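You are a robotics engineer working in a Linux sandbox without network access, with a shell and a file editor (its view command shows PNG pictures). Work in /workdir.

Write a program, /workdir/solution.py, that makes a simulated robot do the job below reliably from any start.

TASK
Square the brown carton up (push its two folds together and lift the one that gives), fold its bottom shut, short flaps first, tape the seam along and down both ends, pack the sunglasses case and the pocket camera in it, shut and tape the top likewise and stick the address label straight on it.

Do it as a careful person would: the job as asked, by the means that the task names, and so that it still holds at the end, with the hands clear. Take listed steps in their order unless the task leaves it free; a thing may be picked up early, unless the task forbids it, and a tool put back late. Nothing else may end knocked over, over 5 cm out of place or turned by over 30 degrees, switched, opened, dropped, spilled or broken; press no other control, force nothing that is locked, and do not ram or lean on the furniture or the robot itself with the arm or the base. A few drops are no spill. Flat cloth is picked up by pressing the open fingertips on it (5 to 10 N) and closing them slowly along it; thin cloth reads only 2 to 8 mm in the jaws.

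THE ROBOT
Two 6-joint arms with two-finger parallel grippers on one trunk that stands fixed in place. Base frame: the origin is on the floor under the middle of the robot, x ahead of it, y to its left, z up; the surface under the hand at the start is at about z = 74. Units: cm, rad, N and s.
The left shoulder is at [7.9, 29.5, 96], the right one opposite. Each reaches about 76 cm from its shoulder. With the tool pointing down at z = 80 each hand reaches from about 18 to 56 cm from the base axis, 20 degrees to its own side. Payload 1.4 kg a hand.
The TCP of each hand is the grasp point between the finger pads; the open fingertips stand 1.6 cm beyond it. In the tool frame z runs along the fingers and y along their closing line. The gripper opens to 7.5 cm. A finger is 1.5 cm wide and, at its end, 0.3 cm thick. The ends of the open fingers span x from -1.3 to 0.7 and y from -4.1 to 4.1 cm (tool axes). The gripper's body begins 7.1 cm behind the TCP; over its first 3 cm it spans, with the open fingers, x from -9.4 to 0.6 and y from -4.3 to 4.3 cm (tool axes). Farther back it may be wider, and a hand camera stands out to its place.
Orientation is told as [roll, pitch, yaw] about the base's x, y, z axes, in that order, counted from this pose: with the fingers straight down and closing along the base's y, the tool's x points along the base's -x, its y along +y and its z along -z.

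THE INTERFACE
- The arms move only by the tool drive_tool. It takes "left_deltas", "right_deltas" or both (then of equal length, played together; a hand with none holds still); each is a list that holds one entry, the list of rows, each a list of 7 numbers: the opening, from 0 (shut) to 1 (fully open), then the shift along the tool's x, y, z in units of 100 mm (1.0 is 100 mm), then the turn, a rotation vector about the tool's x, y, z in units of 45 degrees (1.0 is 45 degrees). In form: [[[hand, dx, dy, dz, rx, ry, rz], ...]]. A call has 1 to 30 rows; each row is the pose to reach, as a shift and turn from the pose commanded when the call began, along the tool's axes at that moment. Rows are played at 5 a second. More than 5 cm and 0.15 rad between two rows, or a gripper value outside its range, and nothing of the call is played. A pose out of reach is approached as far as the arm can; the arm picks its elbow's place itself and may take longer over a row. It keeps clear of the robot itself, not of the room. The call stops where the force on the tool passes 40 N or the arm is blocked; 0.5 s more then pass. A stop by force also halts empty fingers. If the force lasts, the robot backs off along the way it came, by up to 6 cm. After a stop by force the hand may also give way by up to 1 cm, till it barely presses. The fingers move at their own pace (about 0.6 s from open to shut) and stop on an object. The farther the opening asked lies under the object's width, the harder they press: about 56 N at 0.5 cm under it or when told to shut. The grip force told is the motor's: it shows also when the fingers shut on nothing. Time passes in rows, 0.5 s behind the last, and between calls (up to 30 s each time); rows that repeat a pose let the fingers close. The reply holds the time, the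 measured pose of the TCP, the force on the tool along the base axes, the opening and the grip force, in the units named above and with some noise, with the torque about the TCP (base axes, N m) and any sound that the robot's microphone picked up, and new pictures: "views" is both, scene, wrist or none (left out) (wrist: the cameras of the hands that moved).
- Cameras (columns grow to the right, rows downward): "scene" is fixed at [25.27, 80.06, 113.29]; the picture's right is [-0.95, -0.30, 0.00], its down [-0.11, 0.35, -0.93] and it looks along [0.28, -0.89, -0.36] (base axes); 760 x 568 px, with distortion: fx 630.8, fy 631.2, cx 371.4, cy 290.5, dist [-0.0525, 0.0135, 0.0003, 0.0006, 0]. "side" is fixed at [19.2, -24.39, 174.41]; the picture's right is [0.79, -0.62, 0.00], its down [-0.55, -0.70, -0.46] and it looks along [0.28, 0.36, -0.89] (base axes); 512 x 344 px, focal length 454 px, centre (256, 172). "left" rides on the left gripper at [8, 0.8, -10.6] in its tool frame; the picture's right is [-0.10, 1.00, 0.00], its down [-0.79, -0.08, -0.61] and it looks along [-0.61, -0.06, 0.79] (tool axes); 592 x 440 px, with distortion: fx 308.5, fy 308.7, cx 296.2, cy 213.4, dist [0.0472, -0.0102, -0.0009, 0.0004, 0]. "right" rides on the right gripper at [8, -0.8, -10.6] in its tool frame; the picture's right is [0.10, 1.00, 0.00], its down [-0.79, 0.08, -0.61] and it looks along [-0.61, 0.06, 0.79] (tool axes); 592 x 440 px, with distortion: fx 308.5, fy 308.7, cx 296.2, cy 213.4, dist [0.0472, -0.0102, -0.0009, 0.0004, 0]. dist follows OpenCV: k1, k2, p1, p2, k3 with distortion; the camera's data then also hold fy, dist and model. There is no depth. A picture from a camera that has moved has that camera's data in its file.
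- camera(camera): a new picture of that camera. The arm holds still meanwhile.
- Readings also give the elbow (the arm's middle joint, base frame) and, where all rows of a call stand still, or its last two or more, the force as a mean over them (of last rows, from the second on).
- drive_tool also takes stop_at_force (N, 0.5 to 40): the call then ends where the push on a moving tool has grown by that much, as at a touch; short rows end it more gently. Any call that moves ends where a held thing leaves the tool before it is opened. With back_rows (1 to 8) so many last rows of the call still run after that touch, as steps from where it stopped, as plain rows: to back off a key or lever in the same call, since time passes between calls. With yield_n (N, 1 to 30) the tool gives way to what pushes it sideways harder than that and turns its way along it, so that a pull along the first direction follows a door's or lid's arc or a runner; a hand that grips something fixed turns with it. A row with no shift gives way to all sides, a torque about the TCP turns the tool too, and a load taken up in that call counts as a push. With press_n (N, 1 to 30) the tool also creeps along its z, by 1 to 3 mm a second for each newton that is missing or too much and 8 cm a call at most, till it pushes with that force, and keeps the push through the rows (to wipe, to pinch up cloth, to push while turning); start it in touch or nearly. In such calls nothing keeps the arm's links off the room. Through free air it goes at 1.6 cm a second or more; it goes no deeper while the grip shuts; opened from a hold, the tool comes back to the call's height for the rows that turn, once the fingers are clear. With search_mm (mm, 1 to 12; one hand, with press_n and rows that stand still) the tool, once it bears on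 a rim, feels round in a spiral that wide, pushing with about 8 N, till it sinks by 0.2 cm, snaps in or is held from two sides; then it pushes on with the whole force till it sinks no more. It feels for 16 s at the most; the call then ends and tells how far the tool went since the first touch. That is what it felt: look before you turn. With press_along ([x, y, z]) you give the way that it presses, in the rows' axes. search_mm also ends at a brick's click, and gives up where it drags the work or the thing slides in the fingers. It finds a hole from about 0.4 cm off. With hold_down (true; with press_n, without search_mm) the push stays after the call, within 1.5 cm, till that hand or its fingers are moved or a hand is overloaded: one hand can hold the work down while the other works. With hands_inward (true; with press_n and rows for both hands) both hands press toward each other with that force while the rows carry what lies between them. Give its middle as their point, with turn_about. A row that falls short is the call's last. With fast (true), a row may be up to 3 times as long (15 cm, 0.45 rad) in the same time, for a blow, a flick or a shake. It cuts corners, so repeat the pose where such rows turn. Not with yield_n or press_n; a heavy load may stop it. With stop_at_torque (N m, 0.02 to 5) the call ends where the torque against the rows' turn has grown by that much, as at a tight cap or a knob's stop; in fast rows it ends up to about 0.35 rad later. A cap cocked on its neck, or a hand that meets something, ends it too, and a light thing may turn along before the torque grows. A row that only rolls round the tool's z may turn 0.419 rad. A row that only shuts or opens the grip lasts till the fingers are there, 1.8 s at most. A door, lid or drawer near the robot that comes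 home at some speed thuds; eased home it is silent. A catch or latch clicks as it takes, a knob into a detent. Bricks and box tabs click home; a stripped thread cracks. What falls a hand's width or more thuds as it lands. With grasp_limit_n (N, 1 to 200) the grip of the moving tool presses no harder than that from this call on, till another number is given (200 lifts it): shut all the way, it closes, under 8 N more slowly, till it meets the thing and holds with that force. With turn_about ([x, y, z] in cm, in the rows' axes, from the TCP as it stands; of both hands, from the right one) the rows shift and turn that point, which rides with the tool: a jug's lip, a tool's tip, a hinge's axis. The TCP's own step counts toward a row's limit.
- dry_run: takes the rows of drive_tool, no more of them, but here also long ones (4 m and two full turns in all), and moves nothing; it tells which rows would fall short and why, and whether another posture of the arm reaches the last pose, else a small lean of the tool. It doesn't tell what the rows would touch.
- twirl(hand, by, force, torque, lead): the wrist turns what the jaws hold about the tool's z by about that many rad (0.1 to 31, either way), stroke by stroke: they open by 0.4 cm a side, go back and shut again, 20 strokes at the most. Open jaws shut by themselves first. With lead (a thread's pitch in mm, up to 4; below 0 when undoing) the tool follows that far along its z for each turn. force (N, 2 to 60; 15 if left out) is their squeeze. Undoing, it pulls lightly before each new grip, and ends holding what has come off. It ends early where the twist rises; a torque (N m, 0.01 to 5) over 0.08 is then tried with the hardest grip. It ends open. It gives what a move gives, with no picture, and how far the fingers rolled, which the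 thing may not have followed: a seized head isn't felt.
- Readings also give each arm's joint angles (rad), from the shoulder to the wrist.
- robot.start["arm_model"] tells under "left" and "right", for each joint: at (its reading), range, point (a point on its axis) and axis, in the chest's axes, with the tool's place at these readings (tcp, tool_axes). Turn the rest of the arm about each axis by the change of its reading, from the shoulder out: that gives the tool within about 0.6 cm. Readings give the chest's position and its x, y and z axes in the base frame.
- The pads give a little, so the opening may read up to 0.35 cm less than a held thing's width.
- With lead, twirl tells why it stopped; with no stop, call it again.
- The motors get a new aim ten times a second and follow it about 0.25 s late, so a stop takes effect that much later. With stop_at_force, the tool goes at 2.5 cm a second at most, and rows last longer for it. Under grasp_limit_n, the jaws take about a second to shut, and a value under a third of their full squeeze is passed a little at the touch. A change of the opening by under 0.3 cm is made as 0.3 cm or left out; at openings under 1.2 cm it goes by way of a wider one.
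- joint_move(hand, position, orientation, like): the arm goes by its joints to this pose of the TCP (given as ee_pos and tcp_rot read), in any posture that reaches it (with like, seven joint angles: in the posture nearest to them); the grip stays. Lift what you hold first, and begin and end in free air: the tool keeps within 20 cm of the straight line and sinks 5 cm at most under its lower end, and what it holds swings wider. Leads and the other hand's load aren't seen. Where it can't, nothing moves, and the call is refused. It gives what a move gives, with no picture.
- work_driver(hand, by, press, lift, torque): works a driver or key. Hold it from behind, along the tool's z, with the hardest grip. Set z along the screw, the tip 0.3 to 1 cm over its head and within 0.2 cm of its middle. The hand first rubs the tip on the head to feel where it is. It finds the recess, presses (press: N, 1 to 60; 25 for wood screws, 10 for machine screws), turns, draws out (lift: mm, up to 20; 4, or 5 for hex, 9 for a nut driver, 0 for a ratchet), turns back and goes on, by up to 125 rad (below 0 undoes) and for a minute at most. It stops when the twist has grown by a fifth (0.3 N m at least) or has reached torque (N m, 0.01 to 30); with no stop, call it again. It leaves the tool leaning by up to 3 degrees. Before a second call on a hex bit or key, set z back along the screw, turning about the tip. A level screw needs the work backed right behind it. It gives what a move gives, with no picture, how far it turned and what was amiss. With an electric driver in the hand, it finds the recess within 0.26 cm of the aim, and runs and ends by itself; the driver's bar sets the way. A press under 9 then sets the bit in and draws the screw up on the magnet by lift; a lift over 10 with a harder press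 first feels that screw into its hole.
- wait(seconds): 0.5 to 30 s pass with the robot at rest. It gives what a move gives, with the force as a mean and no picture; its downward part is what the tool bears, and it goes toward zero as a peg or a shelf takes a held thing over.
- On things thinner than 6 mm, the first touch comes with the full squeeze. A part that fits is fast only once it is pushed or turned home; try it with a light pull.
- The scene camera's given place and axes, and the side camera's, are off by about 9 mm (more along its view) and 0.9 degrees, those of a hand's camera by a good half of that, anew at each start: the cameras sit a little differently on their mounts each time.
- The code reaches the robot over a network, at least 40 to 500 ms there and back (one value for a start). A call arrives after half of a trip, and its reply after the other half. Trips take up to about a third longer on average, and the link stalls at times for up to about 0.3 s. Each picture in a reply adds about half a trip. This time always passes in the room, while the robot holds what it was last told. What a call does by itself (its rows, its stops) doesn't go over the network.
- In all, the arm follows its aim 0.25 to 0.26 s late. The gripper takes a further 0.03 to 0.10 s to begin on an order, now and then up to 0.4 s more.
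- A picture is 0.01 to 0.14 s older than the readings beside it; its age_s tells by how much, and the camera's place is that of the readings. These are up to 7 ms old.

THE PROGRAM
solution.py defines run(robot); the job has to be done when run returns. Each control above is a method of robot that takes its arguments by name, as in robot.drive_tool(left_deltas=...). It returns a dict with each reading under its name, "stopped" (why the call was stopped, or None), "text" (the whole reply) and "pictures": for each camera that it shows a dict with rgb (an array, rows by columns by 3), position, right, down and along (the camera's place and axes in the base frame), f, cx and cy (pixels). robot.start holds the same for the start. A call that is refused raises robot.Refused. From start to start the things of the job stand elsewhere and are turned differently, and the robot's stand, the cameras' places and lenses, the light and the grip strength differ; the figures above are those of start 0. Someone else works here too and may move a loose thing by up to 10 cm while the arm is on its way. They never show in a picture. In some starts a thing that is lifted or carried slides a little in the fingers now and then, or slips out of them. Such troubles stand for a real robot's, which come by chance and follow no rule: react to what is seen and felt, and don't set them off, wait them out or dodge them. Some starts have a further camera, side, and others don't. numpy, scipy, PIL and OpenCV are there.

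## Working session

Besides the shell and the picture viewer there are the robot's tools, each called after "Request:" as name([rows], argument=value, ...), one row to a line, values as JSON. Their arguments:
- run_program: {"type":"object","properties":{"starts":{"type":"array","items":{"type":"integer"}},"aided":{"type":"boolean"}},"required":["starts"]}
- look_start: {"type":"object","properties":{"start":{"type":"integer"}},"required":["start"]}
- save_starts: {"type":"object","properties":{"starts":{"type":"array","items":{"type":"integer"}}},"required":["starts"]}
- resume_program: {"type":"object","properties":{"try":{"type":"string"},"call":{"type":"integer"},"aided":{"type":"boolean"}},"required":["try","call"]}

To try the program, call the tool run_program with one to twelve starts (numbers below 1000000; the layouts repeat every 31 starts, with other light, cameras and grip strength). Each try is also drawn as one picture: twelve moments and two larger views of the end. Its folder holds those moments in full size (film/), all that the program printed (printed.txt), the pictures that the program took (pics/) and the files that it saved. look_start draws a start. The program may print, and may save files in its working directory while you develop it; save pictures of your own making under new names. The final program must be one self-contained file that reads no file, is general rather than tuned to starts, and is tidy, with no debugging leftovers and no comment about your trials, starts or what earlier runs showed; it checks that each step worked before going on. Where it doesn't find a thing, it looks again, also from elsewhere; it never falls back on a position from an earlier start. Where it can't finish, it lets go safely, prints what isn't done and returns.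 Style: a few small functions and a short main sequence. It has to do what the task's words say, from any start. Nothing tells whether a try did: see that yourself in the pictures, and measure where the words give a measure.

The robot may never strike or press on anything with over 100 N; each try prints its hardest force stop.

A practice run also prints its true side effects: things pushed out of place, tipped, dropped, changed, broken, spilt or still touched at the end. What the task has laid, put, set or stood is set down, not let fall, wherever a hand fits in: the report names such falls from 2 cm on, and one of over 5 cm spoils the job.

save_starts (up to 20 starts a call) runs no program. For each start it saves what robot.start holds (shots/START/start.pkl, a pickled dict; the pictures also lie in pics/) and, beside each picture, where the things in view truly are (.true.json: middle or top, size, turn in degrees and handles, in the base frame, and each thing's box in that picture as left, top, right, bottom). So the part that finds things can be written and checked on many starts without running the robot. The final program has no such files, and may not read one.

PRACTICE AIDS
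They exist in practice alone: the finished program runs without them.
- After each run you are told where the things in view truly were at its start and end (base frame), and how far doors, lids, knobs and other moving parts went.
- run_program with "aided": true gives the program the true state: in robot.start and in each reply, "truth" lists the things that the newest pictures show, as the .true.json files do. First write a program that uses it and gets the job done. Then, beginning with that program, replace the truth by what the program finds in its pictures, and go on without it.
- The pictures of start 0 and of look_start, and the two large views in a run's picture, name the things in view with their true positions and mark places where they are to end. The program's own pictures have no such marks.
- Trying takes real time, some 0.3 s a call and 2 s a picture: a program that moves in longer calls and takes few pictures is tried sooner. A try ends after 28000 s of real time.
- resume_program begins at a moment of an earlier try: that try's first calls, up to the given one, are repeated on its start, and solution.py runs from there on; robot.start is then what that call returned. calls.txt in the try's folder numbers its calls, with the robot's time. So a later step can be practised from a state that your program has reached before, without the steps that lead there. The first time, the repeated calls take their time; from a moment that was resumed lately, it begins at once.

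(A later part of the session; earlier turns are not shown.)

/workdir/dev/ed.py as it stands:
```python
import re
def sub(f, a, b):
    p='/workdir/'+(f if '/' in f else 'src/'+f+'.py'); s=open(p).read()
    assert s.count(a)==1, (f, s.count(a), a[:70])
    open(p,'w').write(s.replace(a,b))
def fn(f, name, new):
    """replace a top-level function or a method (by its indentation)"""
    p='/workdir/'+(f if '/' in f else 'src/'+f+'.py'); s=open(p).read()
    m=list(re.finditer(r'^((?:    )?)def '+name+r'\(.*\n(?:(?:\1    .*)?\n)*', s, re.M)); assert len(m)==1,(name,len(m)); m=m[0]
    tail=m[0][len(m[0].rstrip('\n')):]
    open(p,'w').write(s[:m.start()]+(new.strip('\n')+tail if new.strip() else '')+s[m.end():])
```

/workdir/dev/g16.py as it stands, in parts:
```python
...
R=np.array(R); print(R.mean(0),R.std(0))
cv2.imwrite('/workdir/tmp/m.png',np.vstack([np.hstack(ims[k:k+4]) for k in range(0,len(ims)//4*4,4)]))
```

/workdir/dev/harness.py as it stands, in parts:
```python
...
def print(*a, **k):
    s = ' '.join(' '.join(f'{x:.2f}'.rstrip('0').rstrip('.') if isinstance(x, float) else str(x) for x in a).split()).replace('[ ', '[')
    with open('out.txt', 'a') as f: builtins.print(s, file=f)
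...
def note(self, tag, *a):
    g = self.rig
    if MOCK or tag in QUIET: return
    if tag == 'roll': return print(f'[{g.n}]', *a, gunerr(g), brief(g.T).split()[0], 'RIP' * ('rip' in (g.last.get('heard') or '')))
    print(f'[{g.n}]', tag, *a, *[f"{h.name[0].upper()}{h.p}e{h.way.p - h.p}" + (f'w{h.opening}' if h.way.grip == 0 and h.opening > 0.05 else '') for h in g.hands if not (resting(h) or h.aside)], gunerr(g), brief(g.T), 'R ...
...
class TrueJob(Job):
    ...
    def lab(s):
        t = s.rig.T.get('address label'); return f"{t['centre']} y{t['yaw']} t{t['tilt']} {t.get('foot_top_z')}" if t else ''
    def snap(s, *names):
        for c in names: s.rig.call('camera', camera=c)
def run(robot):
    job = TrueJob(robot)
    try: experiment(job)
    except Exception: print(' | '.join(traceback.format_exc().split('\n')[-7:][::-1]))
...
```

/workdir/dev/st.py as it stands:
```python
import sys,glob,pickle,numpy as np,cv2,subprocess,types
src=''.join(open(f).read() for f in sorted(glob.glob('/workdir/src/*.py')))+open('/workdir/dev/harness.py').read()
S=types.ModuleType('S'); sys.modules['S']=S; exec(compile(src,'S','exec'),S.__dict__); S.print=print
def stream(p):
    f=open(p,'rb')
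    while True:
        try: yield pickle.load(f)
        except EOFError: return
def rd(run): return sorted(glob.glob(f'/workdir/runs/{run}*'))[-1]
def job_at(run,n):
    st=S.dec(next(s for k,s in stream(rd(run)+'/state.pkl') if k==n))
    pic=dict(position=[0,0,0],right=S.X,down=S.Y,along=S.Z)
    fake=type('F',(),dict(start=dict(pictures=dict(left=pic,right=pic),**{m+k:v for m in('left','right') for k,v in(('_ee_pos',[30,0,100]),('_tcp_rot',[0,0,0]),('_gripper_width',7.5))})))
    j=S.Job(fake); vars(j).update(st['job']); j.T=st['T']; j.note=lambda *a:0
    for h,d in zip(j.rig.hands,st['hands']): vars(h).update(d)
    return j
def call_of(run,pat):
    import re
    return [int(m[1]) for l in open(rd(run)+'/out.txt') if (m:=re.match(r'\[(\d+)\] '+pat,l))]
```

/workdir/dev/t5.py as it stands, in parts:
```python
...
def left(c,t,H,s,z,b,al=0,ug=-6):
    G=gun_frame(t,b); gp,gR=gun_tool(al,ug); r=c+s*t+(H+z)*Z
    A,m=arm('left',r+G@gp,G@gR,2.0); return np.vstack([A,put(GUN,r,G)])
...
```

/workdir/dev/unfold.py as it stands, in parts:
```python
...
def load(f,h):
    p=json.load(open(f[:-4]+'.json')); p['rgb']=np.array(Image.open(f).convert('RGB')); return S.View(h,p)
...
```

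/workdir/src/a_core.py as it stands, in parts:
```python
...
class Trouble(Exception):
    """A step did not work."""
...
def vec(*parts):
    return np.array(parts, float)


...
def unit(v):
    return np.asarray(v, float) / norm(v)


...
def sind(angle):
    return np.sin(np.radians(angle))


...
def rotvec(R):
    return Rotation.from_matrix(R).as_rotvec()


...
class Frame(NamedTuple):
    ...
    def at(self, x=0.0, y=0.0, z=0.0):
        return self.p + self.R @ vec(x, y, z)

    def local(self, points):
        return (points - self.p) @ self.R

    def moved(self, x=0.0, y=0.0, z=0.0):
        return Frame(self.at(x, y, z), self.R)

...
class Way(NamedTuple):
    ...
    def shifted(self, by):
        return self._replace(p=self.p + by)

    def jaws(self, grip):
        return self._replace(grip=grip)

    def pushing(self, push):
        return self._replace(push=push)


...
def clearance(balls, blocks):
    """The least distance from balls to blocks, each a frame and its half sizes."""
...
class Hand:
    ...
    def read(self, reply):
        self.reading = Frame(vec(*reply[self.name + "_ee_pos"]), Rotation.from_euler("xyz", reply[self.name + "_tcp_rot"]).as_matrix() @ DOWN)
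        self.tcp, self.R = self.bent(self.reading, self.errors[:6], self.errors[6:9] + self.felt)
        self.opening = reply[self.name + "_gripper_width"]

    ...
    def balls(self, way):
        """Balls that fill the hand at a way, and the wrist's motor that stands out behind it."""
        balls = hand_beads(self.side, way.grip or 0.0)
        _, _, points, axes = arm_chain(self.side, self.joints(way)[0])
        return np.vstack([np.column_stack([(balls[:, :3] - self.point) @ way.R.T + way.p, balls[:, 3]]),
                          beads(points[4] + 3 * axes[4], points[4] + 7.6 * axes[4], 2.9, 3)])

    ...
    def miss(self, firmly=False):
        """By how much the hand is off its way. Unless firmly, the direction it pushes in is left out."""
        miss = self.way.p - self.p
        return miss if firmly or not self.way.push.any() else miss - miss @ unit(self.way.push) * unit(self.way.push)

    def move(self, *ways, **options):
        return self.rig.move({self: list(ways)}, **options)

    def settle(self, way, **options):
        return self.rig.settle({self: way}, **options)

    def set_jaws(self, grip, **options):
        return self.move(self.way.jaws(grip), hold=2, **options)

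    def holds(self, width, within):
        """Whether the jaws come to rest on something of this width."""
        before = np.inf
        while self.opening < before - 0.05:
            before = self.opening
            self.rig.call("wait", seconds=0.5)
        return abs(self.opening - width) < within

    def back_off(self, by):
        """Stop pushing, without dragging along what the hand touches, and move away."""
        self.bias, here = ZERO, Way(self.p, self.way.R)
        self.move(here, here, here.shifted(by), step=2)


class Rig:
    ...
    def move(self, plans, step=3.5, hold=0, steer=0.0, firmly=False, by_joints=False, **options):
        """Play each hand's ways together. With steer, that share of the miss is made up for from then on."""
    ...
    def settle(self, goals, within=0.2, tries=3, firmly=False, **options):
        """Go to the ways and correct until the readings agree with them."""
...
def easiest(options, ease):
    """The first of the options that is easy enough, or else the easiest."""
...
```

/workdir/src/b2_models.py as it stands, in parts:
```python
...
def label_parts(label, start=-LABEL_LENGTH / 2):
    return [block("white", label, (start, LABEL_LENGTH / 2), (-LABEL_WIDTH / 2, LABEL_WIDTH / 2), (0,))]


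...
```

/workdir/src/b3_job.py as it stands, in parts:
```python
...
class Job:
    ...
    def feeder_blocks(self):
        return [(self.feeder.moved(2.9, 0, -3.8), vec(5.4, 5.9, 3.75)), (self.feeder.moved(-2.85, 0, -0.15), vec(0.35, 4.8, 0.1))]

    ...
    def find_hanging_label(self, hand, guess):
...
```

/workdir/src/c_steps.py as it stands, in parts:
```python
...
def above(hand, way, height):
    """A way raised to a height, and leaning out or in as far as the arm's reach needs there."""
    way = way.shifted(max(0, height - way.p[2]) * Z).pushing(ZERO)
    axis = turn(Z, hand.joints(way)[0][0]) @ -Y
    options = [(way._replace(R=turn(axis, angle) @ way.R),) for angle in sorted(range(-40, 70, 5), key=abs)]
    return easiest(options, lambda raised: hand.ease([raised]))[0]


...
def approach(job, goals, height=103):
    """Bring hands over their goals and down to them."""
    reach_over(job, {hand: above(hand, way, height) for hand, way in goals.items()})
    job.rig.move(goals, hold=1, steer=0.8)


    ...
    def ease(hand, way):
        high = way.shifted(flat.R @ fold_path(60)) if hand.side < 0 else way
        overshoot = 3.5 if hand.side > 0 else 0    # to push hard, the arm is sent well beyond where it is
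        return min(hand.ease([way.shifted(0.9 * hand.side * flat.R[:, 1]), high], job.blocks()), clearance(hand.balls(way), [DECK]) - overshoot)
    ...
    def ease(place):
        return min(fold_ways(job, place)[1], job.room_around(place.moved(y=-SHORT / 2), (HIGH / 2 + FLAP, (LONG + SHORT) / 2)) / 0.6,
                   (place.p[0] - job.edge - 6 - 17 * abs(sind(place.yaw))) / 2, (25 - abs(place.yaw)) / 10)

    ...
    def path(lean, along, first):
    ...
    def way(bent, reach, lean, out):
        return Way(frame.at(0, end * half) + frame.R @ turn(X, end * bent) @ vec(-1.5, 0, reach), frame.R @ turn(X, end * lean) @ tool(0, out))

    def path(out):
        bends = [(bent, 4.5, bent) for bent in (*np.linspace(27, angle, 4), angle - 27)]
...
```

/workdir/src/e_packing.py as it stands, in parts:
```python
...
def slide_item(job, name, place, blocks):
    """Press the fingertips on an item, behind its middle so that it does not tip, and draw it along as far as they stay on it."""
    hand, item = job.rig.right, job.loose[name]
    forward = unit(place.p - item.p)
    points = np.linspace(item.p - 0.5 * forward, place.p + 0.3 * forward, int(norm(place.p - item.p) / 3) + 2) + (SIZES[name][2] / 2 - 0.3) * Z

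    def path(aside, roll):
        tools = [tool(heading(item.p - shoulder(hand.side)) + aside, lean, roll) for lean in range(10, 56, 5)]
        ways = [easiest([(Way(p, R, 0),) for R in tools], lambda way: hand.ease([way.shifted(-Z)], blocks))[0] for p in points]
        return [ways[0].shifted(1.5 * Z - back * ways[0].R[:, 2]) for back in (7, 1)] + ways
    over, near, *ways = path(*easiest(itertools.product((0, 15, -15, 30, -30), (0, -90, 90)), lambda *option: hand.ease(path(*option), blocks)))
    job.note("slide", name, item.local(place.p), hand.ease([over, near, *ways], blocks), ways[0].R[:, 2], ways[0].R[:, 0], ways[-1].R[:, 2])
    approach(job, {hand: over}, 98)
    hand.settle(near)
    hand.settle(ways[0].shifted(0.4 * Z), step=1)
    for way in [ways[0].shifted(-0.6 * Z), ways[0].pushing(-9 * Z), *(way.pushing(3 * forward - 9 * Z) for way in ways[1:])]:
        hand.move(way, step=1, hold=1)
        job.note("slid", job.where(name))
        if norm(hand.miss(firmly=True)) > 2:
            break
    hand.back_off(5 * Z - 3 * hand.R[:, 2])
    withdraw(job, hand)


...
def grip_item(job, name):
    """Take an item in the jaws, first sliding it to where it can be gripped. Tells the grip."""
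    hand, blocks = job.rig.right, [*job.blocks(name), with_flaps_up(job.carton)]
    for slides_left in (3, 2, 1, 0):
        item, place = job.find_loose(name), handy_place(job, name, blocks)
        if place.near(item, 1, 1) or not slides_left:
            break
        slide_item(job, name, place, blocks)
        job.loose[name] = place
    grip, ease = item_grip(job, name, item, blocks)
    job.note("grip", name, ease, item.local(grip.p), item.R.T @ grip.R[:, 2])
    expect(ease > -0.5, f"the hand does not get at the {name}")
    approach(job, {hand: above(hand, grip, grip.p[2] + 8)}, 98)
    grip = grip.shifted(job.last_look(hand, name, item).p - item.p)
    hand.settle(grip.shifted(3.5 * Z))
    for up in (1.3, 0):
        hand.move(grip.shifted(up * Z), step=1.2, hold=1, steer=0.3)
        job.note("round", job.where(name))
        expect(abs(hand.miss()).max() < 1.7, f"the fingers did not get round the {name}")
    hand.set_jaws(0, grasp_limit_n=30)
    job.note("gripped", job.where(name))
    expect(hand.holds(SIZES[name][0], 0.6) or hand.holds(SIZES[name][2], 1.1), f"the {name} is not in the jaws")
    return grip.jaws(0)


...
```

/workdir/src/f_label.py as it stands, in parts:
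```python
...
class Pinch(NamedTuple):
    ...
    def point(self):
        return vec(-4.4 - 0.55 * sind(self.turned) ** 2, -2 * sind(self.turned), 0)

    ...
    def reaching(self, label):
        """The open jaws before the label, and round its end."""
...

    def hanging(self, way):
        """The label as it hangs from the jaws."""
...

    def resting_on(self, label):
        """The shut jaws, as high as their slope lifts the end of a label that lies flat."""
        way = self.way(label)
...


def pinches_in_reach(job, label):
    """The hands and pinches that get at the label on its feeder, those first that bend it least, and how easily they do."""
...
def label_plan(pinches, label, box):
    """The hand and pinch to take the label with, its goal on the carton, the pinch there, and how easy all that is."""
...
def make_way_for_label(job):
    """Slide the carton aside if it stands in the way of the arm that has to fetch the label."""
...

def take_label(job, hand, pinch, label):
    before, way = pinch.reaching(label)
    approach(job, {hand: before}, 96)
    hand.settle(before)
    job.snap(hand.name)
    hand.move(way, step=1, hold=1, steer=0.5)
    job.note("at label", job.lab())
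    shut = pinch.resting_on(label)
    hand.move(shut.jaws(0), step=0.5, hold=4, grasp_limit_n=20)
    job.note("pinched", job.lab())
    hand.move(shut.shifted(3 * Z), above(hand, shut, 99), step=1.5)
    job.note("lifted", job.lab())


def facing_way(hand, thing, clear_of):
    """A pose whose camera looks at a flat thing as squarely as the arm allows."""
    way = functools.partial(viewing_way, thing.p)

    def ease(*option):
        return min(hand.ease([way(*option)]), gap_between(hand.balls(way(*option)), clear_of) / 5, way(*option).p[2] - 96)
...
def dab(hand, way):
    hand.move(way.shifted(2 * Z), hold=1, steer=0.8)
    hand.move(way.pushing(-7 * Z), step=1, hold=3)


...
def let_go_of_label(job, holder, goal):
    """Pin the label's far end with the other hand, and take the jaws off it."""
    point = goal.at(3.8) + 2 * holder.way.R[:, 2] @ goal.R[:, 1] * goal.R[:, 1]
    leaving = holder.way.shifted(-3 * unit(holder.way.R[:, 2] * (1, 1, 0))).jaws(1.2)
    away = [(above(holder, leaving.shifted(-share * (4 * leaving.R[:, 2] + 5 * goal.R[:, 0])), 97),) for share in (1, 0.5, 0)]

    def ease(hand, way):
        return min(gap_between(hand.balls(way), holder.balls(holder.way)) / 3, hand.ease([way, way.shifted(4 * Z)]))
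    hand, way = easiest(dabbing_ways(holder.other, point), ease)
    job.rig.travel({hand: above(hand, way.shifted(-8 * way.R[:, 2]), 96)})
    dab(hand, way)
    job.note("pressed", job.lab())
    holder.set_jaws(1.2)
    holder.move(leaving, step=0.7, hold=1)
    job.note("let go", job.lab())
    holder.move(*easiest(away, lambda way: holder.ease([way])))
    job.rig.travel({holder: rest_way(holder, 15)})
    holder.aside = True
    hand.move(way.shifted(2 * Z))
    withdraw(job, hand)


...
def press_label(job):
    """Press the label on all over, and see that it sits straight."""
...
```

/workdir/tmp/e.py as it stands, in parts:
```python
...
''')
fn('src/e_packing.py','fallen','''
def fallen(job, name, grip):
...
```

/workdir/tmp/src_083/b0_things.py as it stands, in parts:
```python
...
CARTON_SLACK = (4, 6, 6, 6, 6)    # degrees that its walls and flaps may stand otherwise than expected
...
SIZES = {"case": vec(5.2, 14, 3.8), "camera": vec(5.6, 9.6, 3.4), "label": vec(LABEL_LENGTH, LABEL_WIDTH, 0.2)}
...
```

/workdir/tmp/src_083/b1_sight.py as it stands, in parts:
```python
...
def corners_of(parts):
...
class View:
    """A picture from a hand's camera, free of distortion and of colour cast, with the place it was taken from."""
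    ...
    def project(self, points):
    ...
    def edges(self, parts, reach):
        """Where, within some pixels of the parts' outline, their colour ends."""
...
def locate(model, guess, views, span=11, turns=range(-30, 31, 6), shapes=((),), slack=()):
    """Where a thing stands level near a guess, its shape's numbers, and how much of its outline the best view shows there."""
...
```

```bash
cd /workdir && for r in runs/08[069]* runs/091*; do sed -n '/== make_way/,$p' $r/out.txt | grep -E "\] (plan|pinched)" | head -2 | sed -E 's/ C\[.*//; s/^\[[0-9]+\] //; s/pinched.*\]e/e/; s/plan //' | tr '\n' ' '; echo -n "(${r: -3}); "; done; echo; cat > tmp/b.py <<'E'
import sys; sys.path.insert(0,'/workdir/dev')
from st import *
from S import *
import json
from PIL import Image
def pic(run,n):
    f=glob.glob(rd(run)+f'/pics/{n:03}_*.png')[0]; d=json.load(open(f[:-4]+'.json')); d['rgb']=np.array(Image.open(f).convert('RGB')); return f.split('_')[-1][:-4],d
n=call_of('091_start149','plan')[0]
j=job_at('091_start149',n+1)
def view(k):
    name,d=pic('090_start149',k); return View(getattr(j.rig,name),d)
box=locate(carton_parts,j.carton,[view(960),view(961)],shapes=[(0,*j.flaps)],slack=CARTON_SLACK)[0]
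label=j.feeder
hand,taking,goal,pinch,e=label_plan(pinches_in_reach(j,label),label,box); builtins.print(box.p,box.yaw,hand.name,taking,pinch,e,box.local(goal.p))
hover=pinch.way(goal); hover=hover.shifted((goal.p[2]+3-corners_of(label_parts(pinch.hanging(hover)))[:,2].min())*Z)
v=view(974); S.take_views=lambda *a:[v]
def seen(what,frame,numbers,share,views,model):
    builtins.print(numbers,share); P=model(frame,*numbers); E=v.edges(P,3); im=v.rgb.copy()
    for p,w in zip(v.project(E.mix@corners_of(P)),E.weight): cv2.circle(im,tuple(np.int32(p).tolist()),1,(0,255,0) if w>0 else (255,0,0),-1)
    im2=cv2.imread(rd('091_start149')+'/seen_913.jpg')
    cv2.imwrite('/workdir/tmp/m.png',cv2.resize(np.hstack([im[:220,120:460,::-1],im2[:220,120:460]]),None,fx=2,fy=2))
j.seen=seen
j.find_hanging_label(hand.other,pinch.hanging(hover))
E
python3 tmp/b.py
```

```text
(102); left 52.5 90 15 16 1.35 25 0 -2 e[0.2 -0.1 0.4] (115); left 67.5 90 15 0 1.02 25 0 -2 e[0.1 -0.1 -0.5]w0.07 (116); left 67.5 90 25 16 1.35 35 0 -2 e[0.7 0.3 0.4] (117); left 90 90 25 16 0.62 25 20 2 e[0.1 -0. 0.7] (118); left 105 90 25 16 0.4 15 20 2 e[0.1 -0.2 2. ]w1.02 (124); right 0 90 15 8 1.43 25 0 2 e[-0. -0. -0.2] (125); right 0 90 15 0 1.15 25 0 2 e[0. 0. 0.1] (127); right 0 -90 15 0 1.31 25 0 2 e[-0. -0.1 0.2] (128); left 82.5 90 25 16 0.8 25 10 2 e[0.1 -0. 0.3] (129); right 0 -90 15 0 1.43 25 0 2 e[-0.1 0.1 0.4] (132); right -97.5 -90 15 16 1.25 25 10 -2 e[-0.2 0.2 -0.2] (133); right 22.5 90 15 8 1.18 25 0 2 e[0. 0.2 -0.4] (135); right 0 90 15 0 1.43 25 0 2 e[-0.2 0. -0.2] (136); right 0 -90 15 0 1.43 25 0 2 e[-0.1 0.1 0.1] (137); right 0 -90 15 0 1.19 25 0 2 e[-0.1 -0.1 -0. ] (138); right 0 90 15 0 1.43 25 0 2 e[-0. 0. -0.2] (139); right -7.5 -90 15 0 1.43 25 0 2 e[-0. -0.1 -0. ]w0.55 (140); right 0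 -90 15 0 1.43 25 0 2 e[0. -0.1 0.1] (141); right -22.5 -90 15 0 1.43 25 0 2 e[0.1 0. -0.1] (142); right 0 90 15 8 1.08 25 0 2 e[-0.1 0.1 -0.2]w0.08 (143); right -15 90 15 0 1.43 25 0 -2 e[-0.1 -0.1 -0. ] (144); right 0 -90 15 0 1.43 25 0 2 e[-0. -0.1 0.4]w0.53 (145); left 52.5 90 15 16 1.34 25 0 -2 e[0.3 -0.1 0.3] (146); (147); left 90 90 25 16 1 25 20 2 e[0.1 0.1 0.6] (149); right 15 90 15 0 1.29 25 0 2 e[-0. 0.2 -0.1] (150); right -105 -90 15 16 1.14 15 10 -2 e[-0.1 0.2 0.3] (155); left 90 90 15 16 1 25 20 2 e[0. 0. 0.7] (180); right 15 90 15 0 1.43 25 0 2 e[0.1 -0.1 -0.1] (181); left 105 90 25 16 0.85 25 20 2 e[0.1 -0.3 2.3]w1.1 (186); 
[39.3  3.  84.6] -36.659372523318105 left Pinch(turned=np.float64(90.0), roll=90, pitch=15, twist=16) Pinch(turned=np.float64(90.0), roll=90, pitch=25, twist=20) 1.0 [ 2.3 -0.   0.5]
[-0.6  0.2  0.1 -0.7 -0.2 -1.6 12.4] 0.6964285969734192
```

View /workdir/tmp/m.png

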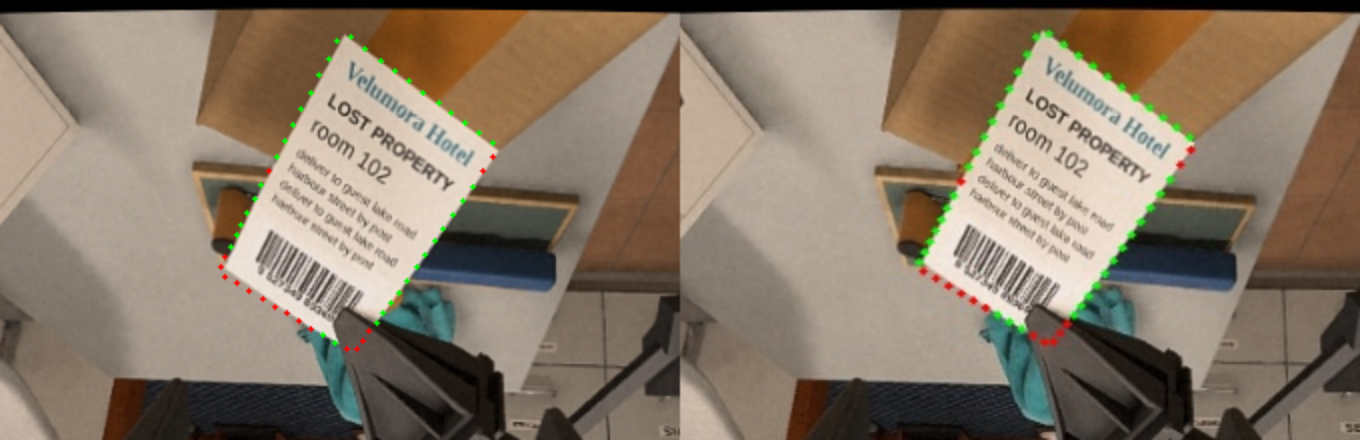

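```bash
cd /workdir && python3 - <<'E'
import sys; sys.path.insert(0,'dev')
from ed import *
sub('e_packing','(0, 15, -15, 30, -30), (0, -90, 90))','(0, 15, -15, 30, -30), (-90, 90))')
sub('e_packing','place.p + 0.3 * forward','place.p - 0.3 * forward')
sub('e_packing','hand.holds(SIZES[name][0], 0.6)','hand.holds(SIZES[name][0], 0.8)')
E
cat > dev/x20.py <<'E'
def experiment(job):
    rig = job.rig
    for h in rig.hands:
        old = h.reading; h.read(rig.robot.start); d = h.reading.p - old.p
        h.sent = (h.sent[0] + d, h.sent[1]); h.way = h.way.shifted(d); print(h.name, d, np.degrees(rotvec(old.R.T @ h.reading.R)), rig.robot.start[h.name + '_contact_force'])
    def show(tag):
        job.snap('scene', 'right', 'left'); print(tag, job.lab(), rig.left.p, rig.right.p, rig.last.get('left_contact_force'), rig.last.get('right_contact_force'))
    holder, hand, goal = rig.left, rig.right, job.label
    leaving = holder.way.shifted(-3 * unit(holder.way.R[:, 2] * (1, 1, 0))).jaws(1.2)
    away = [(above(holder, leaving.shifted(-share * (4 * leaving.R[:, 2] + 5 * goal.R[:, 0])), 97),) for share in (1, 0.5, 0)]
    show('pinned')
    holder.set_jaws(1.2)
    holder.move(leaving, step=0.7, hold=1)
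    show('left')
    holder.move(*easiest(away, lambda way: holder.ease([way])))
    show('away')
E
dev/mk x20.py 091_start149 923
```

```text
(no output)
```

Request:
resume_program(try="090_start149", call=920, aided=true)

```text
start 149: the program ran to its end; ended at 1757 s after 12 calls; force stops 0; side effects: parcel label is still touched; parcel front top is still touched; picture: runs/092_start149/film.png
truly, at the start (base frame, cm): brown carton middle [42.3, 9.9, 74.2], turned -91.0 degrees; sunglasses case middle [52.4, -28.2, 77.1], turned 91.0 degrees; brown carton inside top [37.8, 10.0, 81.3], turned -91.0 degrees; pocket camera middle [60.7, -28.0, 76.9], turned 91.0 degrees; address label middle [40.6, -28.5, 82.7], turned 91.0 degrees; brown carton left bottom flap middle [34.1, 13.1, 74.8], turned to 0.0 degrees (shut 90.0, open 0.0); brown carton front bottom flap middle [33.7, 10.1, 74.2], turned to 0.0 degrees (shut 90.0, open 0.0); brown carton left wall middle [42.4, 12.9, 74.8], turned to 2.0 degrees (shut 90.0, open 0.0); brown carton back bottom flap middle [33.4, -3.9, 75.1], turned to 0.0 degrees (shut 90.0, open 0.0); brown carton back wall middle [42.0, -4.1, 75.1], turned to 178.0 degrees (shut 90.0, open 0.0); brown carton right bottom flap middle [33.7, -6.9, 74.4], turned to -0.0 degrees (shut 90.0, open 0.0); brown carton left top flap middle [50.6, 12.7, 74.8], turned to 0.0 degrees (shut 90.0, open 0.0); brown carton front top flap middle [50.9, 9.7, 74.2], turned to 0.0 degrees (shut 90.0, open 0.0); brown carton right wall middle [41.9, -7.1, 74.4], turned to 2.0 degrees (shut 90.0, open 0.0); label feeder middle [38.0, -28.6, 78.9], turned 91.0 degrees; blue tape gun middle [43.2, 31.9, 78.1], turned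 -8.0 degrees
truly, at the end (base frame, cm): brown carton middle [45.7, -0.9, 79.2], turned -127.0 degrees; sunglasses case middle [37.6, 6.4, 76.6], turned 54.0 degrees; brown carton inside top [40.0, 3.5, 74.8], turned -127.0 degrees; pocket camera middle [43.8, 2.3, 76.4], turned 54.0 degrees; address label middle [39.4, 12.3, 92.2], turned 155.0 degrees; brown carton right top flap middle [36.0, -1.8, 83.9], turned to 90.0 degrees (shut 90.0, open 0.0); brown carton front top flap middle [42.9, 1.3, 84.3], turned to 90.3 degrees (shut 90.0, open 0.0); brown carton right wall middle [33.8, -4.6, 79.2], turned to 89.7 degrees (shut 90.0, open 0.0); brown carton back top flap middle [37.1, 5.6, 84.3], turned to 90.2 degrees (shut 90.0, open 0.0); brown carton left top flap middle [44.0, 8.7, 83.9], turned to 90.0 degrees (shut 90.0, open 0.0); brown carton front bottom flap middle [42.9, 1.3, 74.2], turned to 90.0 degrees (shut 90.0, open 0.0); brown carton back wall middle [34.3, 7.8, 79.2], turned to 90.3 degrees (shut 90.0, open 0.0); brown carton back bottom flap middle [37.1, 5.6, 74.2], turned to 90.0 degrees (shut 90.0, open 0.0); brown carton left bottom flap middle [44.0, 8.7, 74.5], turned to 89.7 degrees (shut 90.0, open 0.0); brown carton left wall middle [46.2, 11.6, 79.2], turned to 89.7 degrees (shut 90.0, open 0.0); blue tape gun middle [42.9, 31.9, 78.1], turned -9.0 degrees
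truly, parts that move: brown carton left bottom flap turns from 90 (shut) to 0 (open) degrees: 0 at the start, 0 to 147.3 on the way, 89.7 at the end; brown carton front bottom flap turns from 90 (shut) to 0 (open) degrees: 0 at the start, -2.3 to 90.4 on the way, 90 at the end; brown carton left wall turns from 90 (shut) to 0 (open) degrees: 2 at the start, 2 to 135 on the way, 89.7 at the end; brown carton back bottom flap turns from 90 (shut) to 0 (open) degrees: 0 at the start, -25.2 to 90.3 on the way, 90 at the end; brown carton back wall turns from 90 (shut) to 0 (open) degrees: 178 at the start, 45 to 178 on the way, 90.3 at the end; brown carton right bottom flap turns from 90 (shut) to 0 (open) degrees: -0 at the start, -0 to 147.5 on the way, 89.7 at the end; brown carton left top flap turns from 90 (shut) to 0 (open) degrees: 0 at the start, 0 to 138.2 on the way, 90 at the end; brown carton front top flap turns from 90 (shut) to 0 (open) degrees: 0 at the start, -3.4 to 90.3 on the way, 90.3 at the end
```

```bash
cd /workdir; cat runs/092_start149/out.txt; ls runs/092_start149/pics | grep png | tr '\n' ' '; python3 - <<'E'
import cv2,glob,numpy as np
fs=sorted(glob.glob('/workdir/runs/092_start149/pics/*.png'))
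R=[cv2.resize(cv2.imread(f)[40:340,100:500],(533,400)) for f in fs if 'right' in f][-3:]
Sx=[cv2.resize(cv2.imread(f)[190:340,290:490],(533,400),interpolation=cv2.INTER_CUBIC) for f in fs if 'scene' in f][-3:]
cv2.imwrite('/workdir/tmp/m.png',np.vstack([np.hstack(R),np.hstack(Sx)]))
E
```

```text
left [0. 0.3 -0.4] [-0.4 -1.1 -0.2] [0.5, -0.4, 0.3]
right [0.4 0.1 -0. ] [0.4 -0.3 -0.1] [-0.5, 0.6, 10.4]
pinned [41.7, 2.2, 86.7] y145.0 t20 [84.5, 89.0] [41.9 6.5 87.9] [39.7 -3.2 84.6] None None
left [39.4, 4.0, 86.3] y149.0 t16 [84.4, 88.1] [39.2 7.8 87.6] [39.7 -3.2 84.6] [2.0, -1.1, -3.3] [0.7, -0.5, 9.6]
away [39.4, 12.3, 92.2] y155.0 t66 [86.3, 98.0] [38.8 14. 96.6] [39.6 -3.2 84.6] [0.3, -1.4, -0.7] [-2.7, -1.4, 9.4]
986_scene.png 987_right.png 988_left.png 991_scene.png 992_right.png 993_left.png 995_scene.png 996_right.png 997_left.png 
```

View /workdir/tmp/m.png

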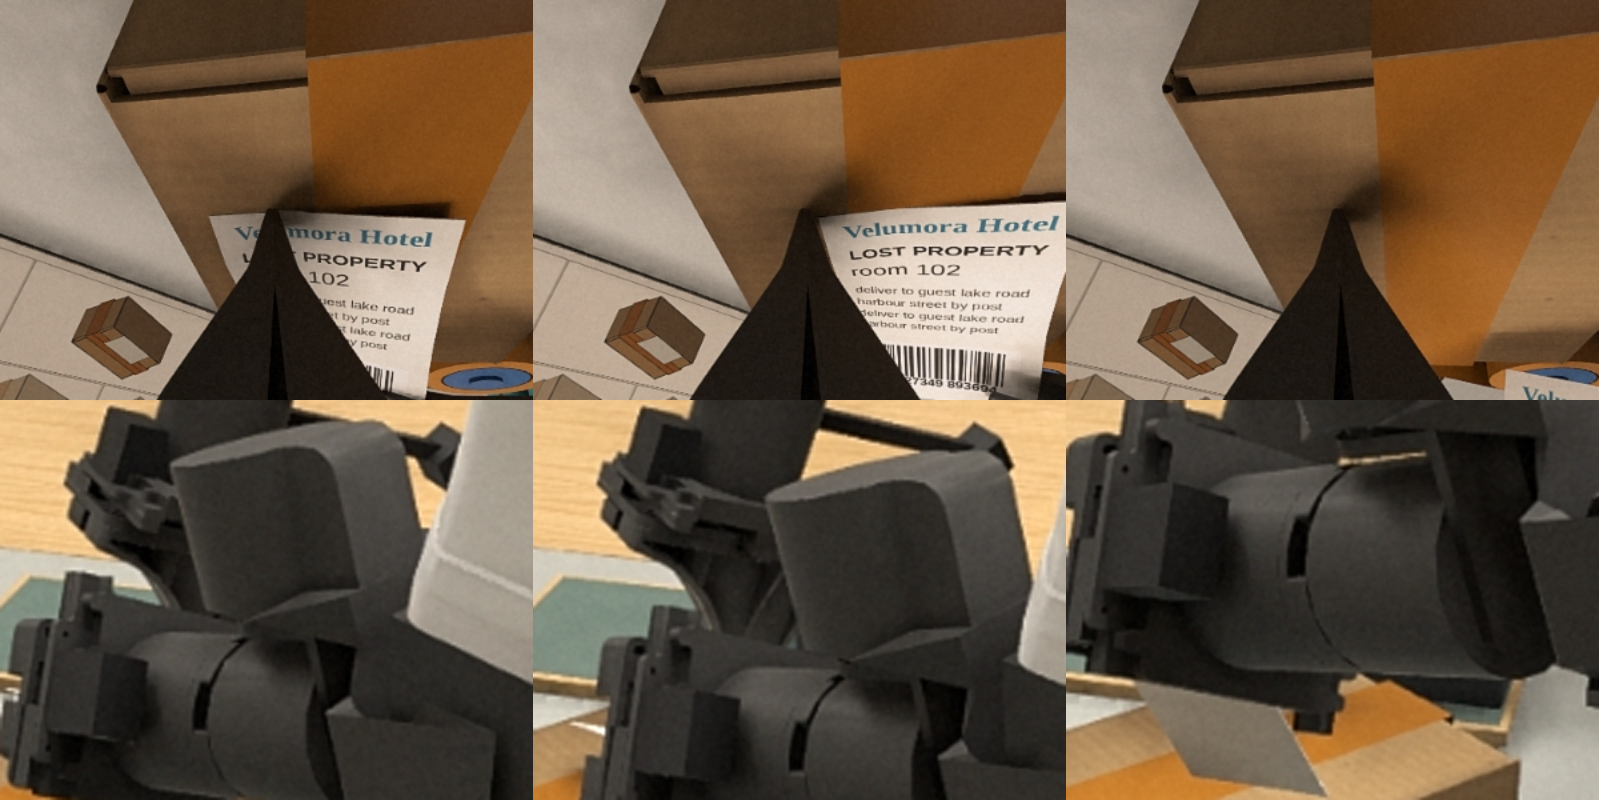

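```bash
cd /workdir && python3 - <<'E'
import sys; sys.path.insert(0,'dev')
from ed import *
sub('f_label','hand.move(way.pushing(-7 * Z), step=1, hold=3)','hand.move(way.shifted(-0.8 * Z), way.pushing(-7 * Z), step=0.7, hold=3)')
sub('f_label','point = goal.at(3.8) +','point = goal.at(3) +')
sub('f_label','return vec(-4.4 - 0.55 * sind(self.turned) ** 2, -2 * sind(self.turned), 0)','return vec(-np.interp(abs(self.turned), (15, 75, 90, 105), (4.4, 4.9, 4.95, 5.45)), -2 * sind(self.turned), 0)')
fn('f_label','take_label','''
def take_label(job, hand, pinch, label):
    """Pinch the label's end and lift it. Where the jaws catch on the feeder, try further out."""
    for place in (label.moved(-out) for out in (0, 0.4, 0.8)):
        (before, way), shut = pinch.reaching(place), pinch.resting_on(place)
        approach(job, {hand: before}, 96)
        hand.settle(before)
        hand.move(way, step=1, hold=1, steer=0.5)
        job.snap(hand.name)
        job.note("at label", job.lab())
        hand.move(shut.jaws(0), step=0.5, hold=4, grasp_limit_n=20)
        job.note("pinched", job.lab())
        if hand.miss()[2] < 1.4 and hand.holds(0, 0.4):
            hand.move(shut.shifted(3 * Z), above(hand, shut, 99), step=1.5)
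            job.note("lifted", job.lab())
            return
        hand.move(way, way, before, step=0.7)
    raise Trouble("the jaws caught on the label feeder")
''')
E
cat > dev/x21.py <<'E'
def experiment(job):
    rig = job.rig
    for h in rig.hands:
        old = h.reading; h.read(rig.robot.start); d = h.reading.p - old.p
        h.sent = (h.sent[0] + d, h.sent[1]); h.way = h.way.shifted(d)
    rig.right.back_off(5 * Z)
    _dab = dab
    def d2(hand, way):
        _dab(hand, way); print('dab miss', hand.miss(True), job.lab())
        if hand is rig.right and not d2.n: job.snap('right'); d2.n = 1
    d2.n = 0
    globals()['dab'] = d2
    let_go_of_label(job, rig.left, job.label)
    press_label(job)
E
dev/mk x21.py 091_start149 923
cat > tmp/c.py <<'E'
import sys; sys.path.insert(0,'/workdir/dev')
from st import *
from multiprocessing import Pool
def one(run):
    j=job_at(run,call_of(run,'way')[0]+1); j.carton_seen_at=j.rig.moves; got=[]
    S.slide_carton=lambda job,place:got.append(place)
    S.make_way_for_label(j); box=got[0] if got else j.carton
    hand,t,goal,l,e=S.label_plan(S.pinches_in_reach(j,j.feeder),j.feeder,box)
    return f"{run[-3:]} L{int(run[-3:])%31} {(box.p-j.carton.p)[:2]} {box.yaw:.0f} {hand.name} {np.array(t)} {e:.2f} lip {S.clearance(hand.balls(t.reaching(j.feeder)[1]),j.feeder_blocks()):.2f}"
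print('\n'.join(Pool(8).map(one,'091_start155 091_start186 086_start124 091_start149 086_start118 086_start129 086_start133 080_start102 086_start116 086_start117'.split())))
E
OMP_NUM_THREADS=1 python3 tmp/c.py
```

```text
multiprocessing.pool.RemoteTraceback: 
"""
Traceback (most recent call last):
  File "/workdir/tmp/c.py", line 5, in one
    j=job_at(run,call_of(run,'way')[0]+1); j.carton_seen_at=j.rig.moves; got=[]
                 ~~~~~~~~~~~~~~~~~~^^^
IndexError: list index out of range
"""

The above exception was the direct cause of the following exception:

Traceback (most recent call last):
  File "/workdir/tmp/c.py", line 10, in <module>
    print('\n'.join(Pool(8).map(one,'091_start155 091_start186 086_start124 091_start149 086_start118 086_start129 086_start133 080_start102 086_start116 086_start117'.split())))
                    ~~~~~~~~~~~^^^^^^^^^^^^^^^^^^^^^^^^^^^^^^^^^^^^^^^^^^^^^^^^^^^^^^^^^^^^^^^^^^^^^^^^^^^^^^^^^^^^^^^^^^^^^^^^^^^^^^^^^^^^^^^^^^^^^^^^^^^^^^^^^^^^^^^^^^^^^^^^^
IndexError: list index out of range
```

Request:
resume_program(try="090_start149", call=920, aided=true)

```text
start 149: the program ran to its end; ended at 1821 s after 40 calls; force stops 0; side effects: none; picture: runs/093_start149/film.png
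truly, at the start (base frame, cm): brown carton middle [42.3, 9.9, 74.2], turned -91.0 degrees; sunglasses case middle [52.4, -28.2, 77.1], turned 91.0 degrees; brown carton inside top [37.8, 10.0, 81.3], turned -91.0 degrees; pocket camera middle [60.7, -28.0, 76.9], turned 91.0 degrees; address label middle [40.6, -28.5, 82.7], turned 91.0 degrees; brown carton left bottom flap middle [34.1, 13.1, 74.8], turned to 0.0 degrees (shut 90.0, open 0.0); brown carton front bottom flap middle [33.7, 10.1, 74.2], turned to 0.0 degrees (shut 90.0, open 0.0); brown carton left wall middle [42.4, 12.9, 74.8], turned to 2.0 degrees (shut 90.0, open 0.0); brown carton back bottom flap middle [33.4, -3.9, 75.1], turned to 0.0 degrees (shut 90.0, open 0.0); brown carton back wall middle [42.0, -4.1, 75.1], turned to 178.0 degrees (shut 90.0, open 0.0); brown carton right bottom flap middle [33.7, -6.9, 74.4], turned to -0.0 degrees (shut 90.0, open 0.0); brown carton left top flap middle [50.6, 12.7, 74.8], turned to 0.0 degrees (shut 90.0, open 0.0); brown carton front top flap middle [50.9, 9.7, 74.2], turned to 0.0 degrees (shut 90.0, open 0.0); brown carton right wall middle [41.9, -7.1, 74.4], turned to 2.0 degrees (shut 90.0, open 0.0); label feeder middle [38.0, -28.6, 78.9], turned 91.0 degrees; blue tape gun middle [43.2, 31.9, 78.1], turned -8.0 degrees
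truly, at the end (base frame, cm): brown carton middle [45.7, -0.9, 79.2], turned -127.0 degrees; address label middle [41.4, 2.9, 84.5], turned 148.0 degrees; brown carton back top flap middle [37.0, 5.7, 84.3], turned to 90.2 degrees (shut 90.0, open 0.0); brown carton right top flap middle [35.9, -1.8, 83.9], turned to 89.9 degrees (shut 90.0, open 0.0); brown carton back wall middle [34.2, 7.8, 79.2], turned to 90.3 degrees (shut 90.0, open 0.0); brown carton left top flap middle [44.0, 8.7, 83.9], turned to 89.9 degrees (shut 90.0, open 0.0); brown carton right wall middle [33.7, -4.6, 79.2], turned to 89.7 degrees (shut 90.0, open 0.0); brown carton front top flap middle [42.8, 1.3, 84.3], turned to 90.3 degrees (shut 90.0, open 0.0); label feeder middle [38.1, -28.6, 78.9], turned 91.0 degrees; brown carton left wall middle [46.1, 11.6, 79.2], turned to 89.7 degrees (shut 90.0, open 0.0); brown carton back bottom flap middle [37.0, 5.7, 74.2], turned to 90.0 degrees (shut 90.0, open 0.0); blue tape gun middle [42.9, 31.9, 78.1], turned -9.0 degrees; tape gun board middle [43.9, 31.8, 74.6], turned -98.0 degrees; lost property board middle [48.0, -28.4, 74.6], turned 91.0 degrees
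truly, parts that move: brown carton left bottom flap turns from 90 (shut) to 0 (open) degrees: 0 at the start, 0 to 0 on the way, 0 at the end; brown carton front bottom flap turns from 90 (shut) to 0 (open) degrees: 0 at the start, 0 to 0 on the way, 0 at the end; brown carton left wall turns from 90 (shut) to 0 (open) degrees: 2 at the start, 2 to 89.7 on the way, 89.7 at the end; brown carton back bottom flap turns from 90 (shut) to 0 (open) degrees: 0 at the start, 0 to 90 on the way, 90 at the end; brown carton back wall turns from 90 (shut) to 0 (open) degrees: 178 at the start, 90.3 to 178 on the way, 90.3 at the end; brown carton right bottom flap turns from 90 (shut) to 0 (open) degrees: -0 at the start, -0 to -0 on the way, -0 at the end; brown carton left top flap turns from 90 (shut) to 0 (open) degrees: 0 at the start, 0 to 90 on the way, 89.9 at the end; brown carton front top flap turns from 90 (shut) to 0 (open) degrees: 0 at the start, 0 to 90.3 on the way, 90.3 at the end
```

```bash
cd /workdir && ls && ls dev src && wc -l src/*.py && cat dev/final && cat dev/mk
```

```text
__pycache__
dev
out.txt
pics
runs
shots
solution.py
src
start0
tmp
dev:
body.py
c1.py
c10.py
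c2.py
c3.py
c4.py
c5.py
c6.py
c7.py
c8.py
c9.py
col.py
cr.py
dry
e1.py
e2.py
e3.py
e4.py
e5.py
e6.py
e7.py
e8.py
ed.py
ends.py
ends2.py
f1.py
f2.py
f3.py
f4.py
f5.py
f6.py
f7.py
final
fo
g1.py
g10.py
g11.py
g12.py
g13.py
g14.py
g15.py
g16.py
g2.py
g3.py
g4.py
g5.py
g6.py
g7.py
g8.py
g9.py
h1.py
h2.py
harness.py
kin.py
labs.py
lay.py
lib0.py
m.py
mk
mock
mont.py
o
oldharness.py
out.txt
p.py
pm
r
reach.py
replay
rp
st.py
strip.py
sv
t1.py
t2.py
t3.py
t4.py
t5.py
t6.py
t7.py
ti
tr
unfold.py
v.py
viz.py
x1.py
x10.py
x11.py
x2.py
x20.py
x21.py
x3.py
x4.py
x5.py
x6.py
x7.py
x8.py
x9.py
y1.py

src:
a_core.py
b0_things.py
b1_sight.py
b2_models.py
b3_job.py
c_steps.py
d_taping.py
e_packing.py
f_label.py
g_main.py
   442 src/a_core.py
    14 src/b0_things.py
   174 src/b1_sight.py
    88 src/b2_models.py
   248 src/b3_job.py
   464 src/c_steps.py
   210 src/d_taping.py
   203 src/e_packing.py
   196 src/f_label.py
    59 src/g_main.py
  2098 total
#!/usr/bin/env python3
# builds the tidy solution.py from src/
import glob,re,ast,collections,sys
s=''.join(open(f).read() for f in sorted(glob.glob('/workdir/src/*.py')))
s=re.sub(r'^ *(job|self|hand\.rig\.job)\.(note|snap|seen)\(.*\n','',s,flags=re.M)
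for a in (' and not MOCK',' or MOCK and along == 11',' or MOCK'): s=s.replace(a,'')
s=re.sub(r'\n+# -----','\n\n\n# -----',s)
assert not re.search(r'MOCK|\.note\b|\.seen\(|\.lab\(|\.where\(|\.snap\b',s)
t=ast.parse(s)
uses=collections.Counter([n.id for n in ast.walk(t) if isinstance(n,ast.Name) and isinstance(n.ctx,ast.Load)]+[n.attr for n in ast.walk(t) if isinstance(n,ast.Attribute) and isinstance(n.ctx,ast.Load)])
for n in ast.walk(t):
    if isinstance(n,(ast.FunctionDef,ast.ClassDef)) and not uses[n.name] and n.name not in('run','__init__'): print('unused',n.name)
    if isinstance(n,ast.Attribute) and isinstance(n.ctx,ast.Store) and not uses[n.attr]: print('unused attr',n.attr)
    if isinstance(n,(ast.FunctionDef,ast.Module)):
        st={m.id for m in ast.walk(n) if isinstance(m,ast.Name) and isinstance(m.ctx,ast.Store)}|({a.arg for a in n.args.args} if hasattr(n,'args') else set())
        ld={m.id for m in ast.walk(n) if isinstance(m,ast.Name) and isinstance(m.ctx,ast.Load)}
        if st-ld-{'_','self'}: print('unused in',getattr(n,'name','module'),st-ld-{'_','self'})
import builtins
defined={m.id for m in ast.walk(t) if isinstance(m,ast.Name) and isinstance(m.ctx,ast.Store)}|{m.name for m in ast.walk(t) if isinstance(m,(ast.FunctionDef,ast.ClassDef,ast.ExceptHandler))}|{m.arg for m in ast.walk(t) if isinstance(m,ast.arg)}|{m.asname or m.name for m in ast.walk(t) if isinstance(m,ast.alias)}|set(dir(builtins))
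print('undefined',{m.id for m in ast.walk(t) if isinstance(m,ast.Name)}-defined)
open(sys.argv[1] if len(sys.argv)>1 else '/workdir/solution.py','w').write(s); print(s.count('\n'),'lines; longest',max(map(len,s.split('\n'))))
#!/usr/bin/env python3
# mk exp.py [run_prefix call]  -> solution.py (dev build)
import sys,glob,pickle,base64
s=''.join(open(f).read() for f in sorted(glob.glob('/workdir/src/*.py')))+open('/workdir/dev/harness.py').read()
def stream(run,name):
    f=open(sorted(glob.glob(f'/workdir/runs/{run}*'))[-1]+'/'+name,'rb')
    while True:
        try: yield pickle.load(f)
        except EOFError: return
if len(sys.argv)>2:
    L=[(next(r['clock'] for k,r in stream(run,'replies.pkl') if k==int(n)),next(st for st in stream(run,'state.pkl') if st[0]==int(n))) for run,n in zip(sys.argv[2::2],sys.argv[3::2])]
    s=s.replace('RESUME = None','RESUME = '+repr(base64.b64encode(pickle.dumps(L)).decode()))
import os
s=s.replace('QUIET = ()','QUIET = '+repr(tuple(os.environ.get('Q','').split(',')))+'; UNTIL = '+os.environ.get('U','0'))
compile(s,'s','exec')
open('/workdir/solution.py','w').write(s+open('/workdir/dev/'+sys.argv[1]).read())
```

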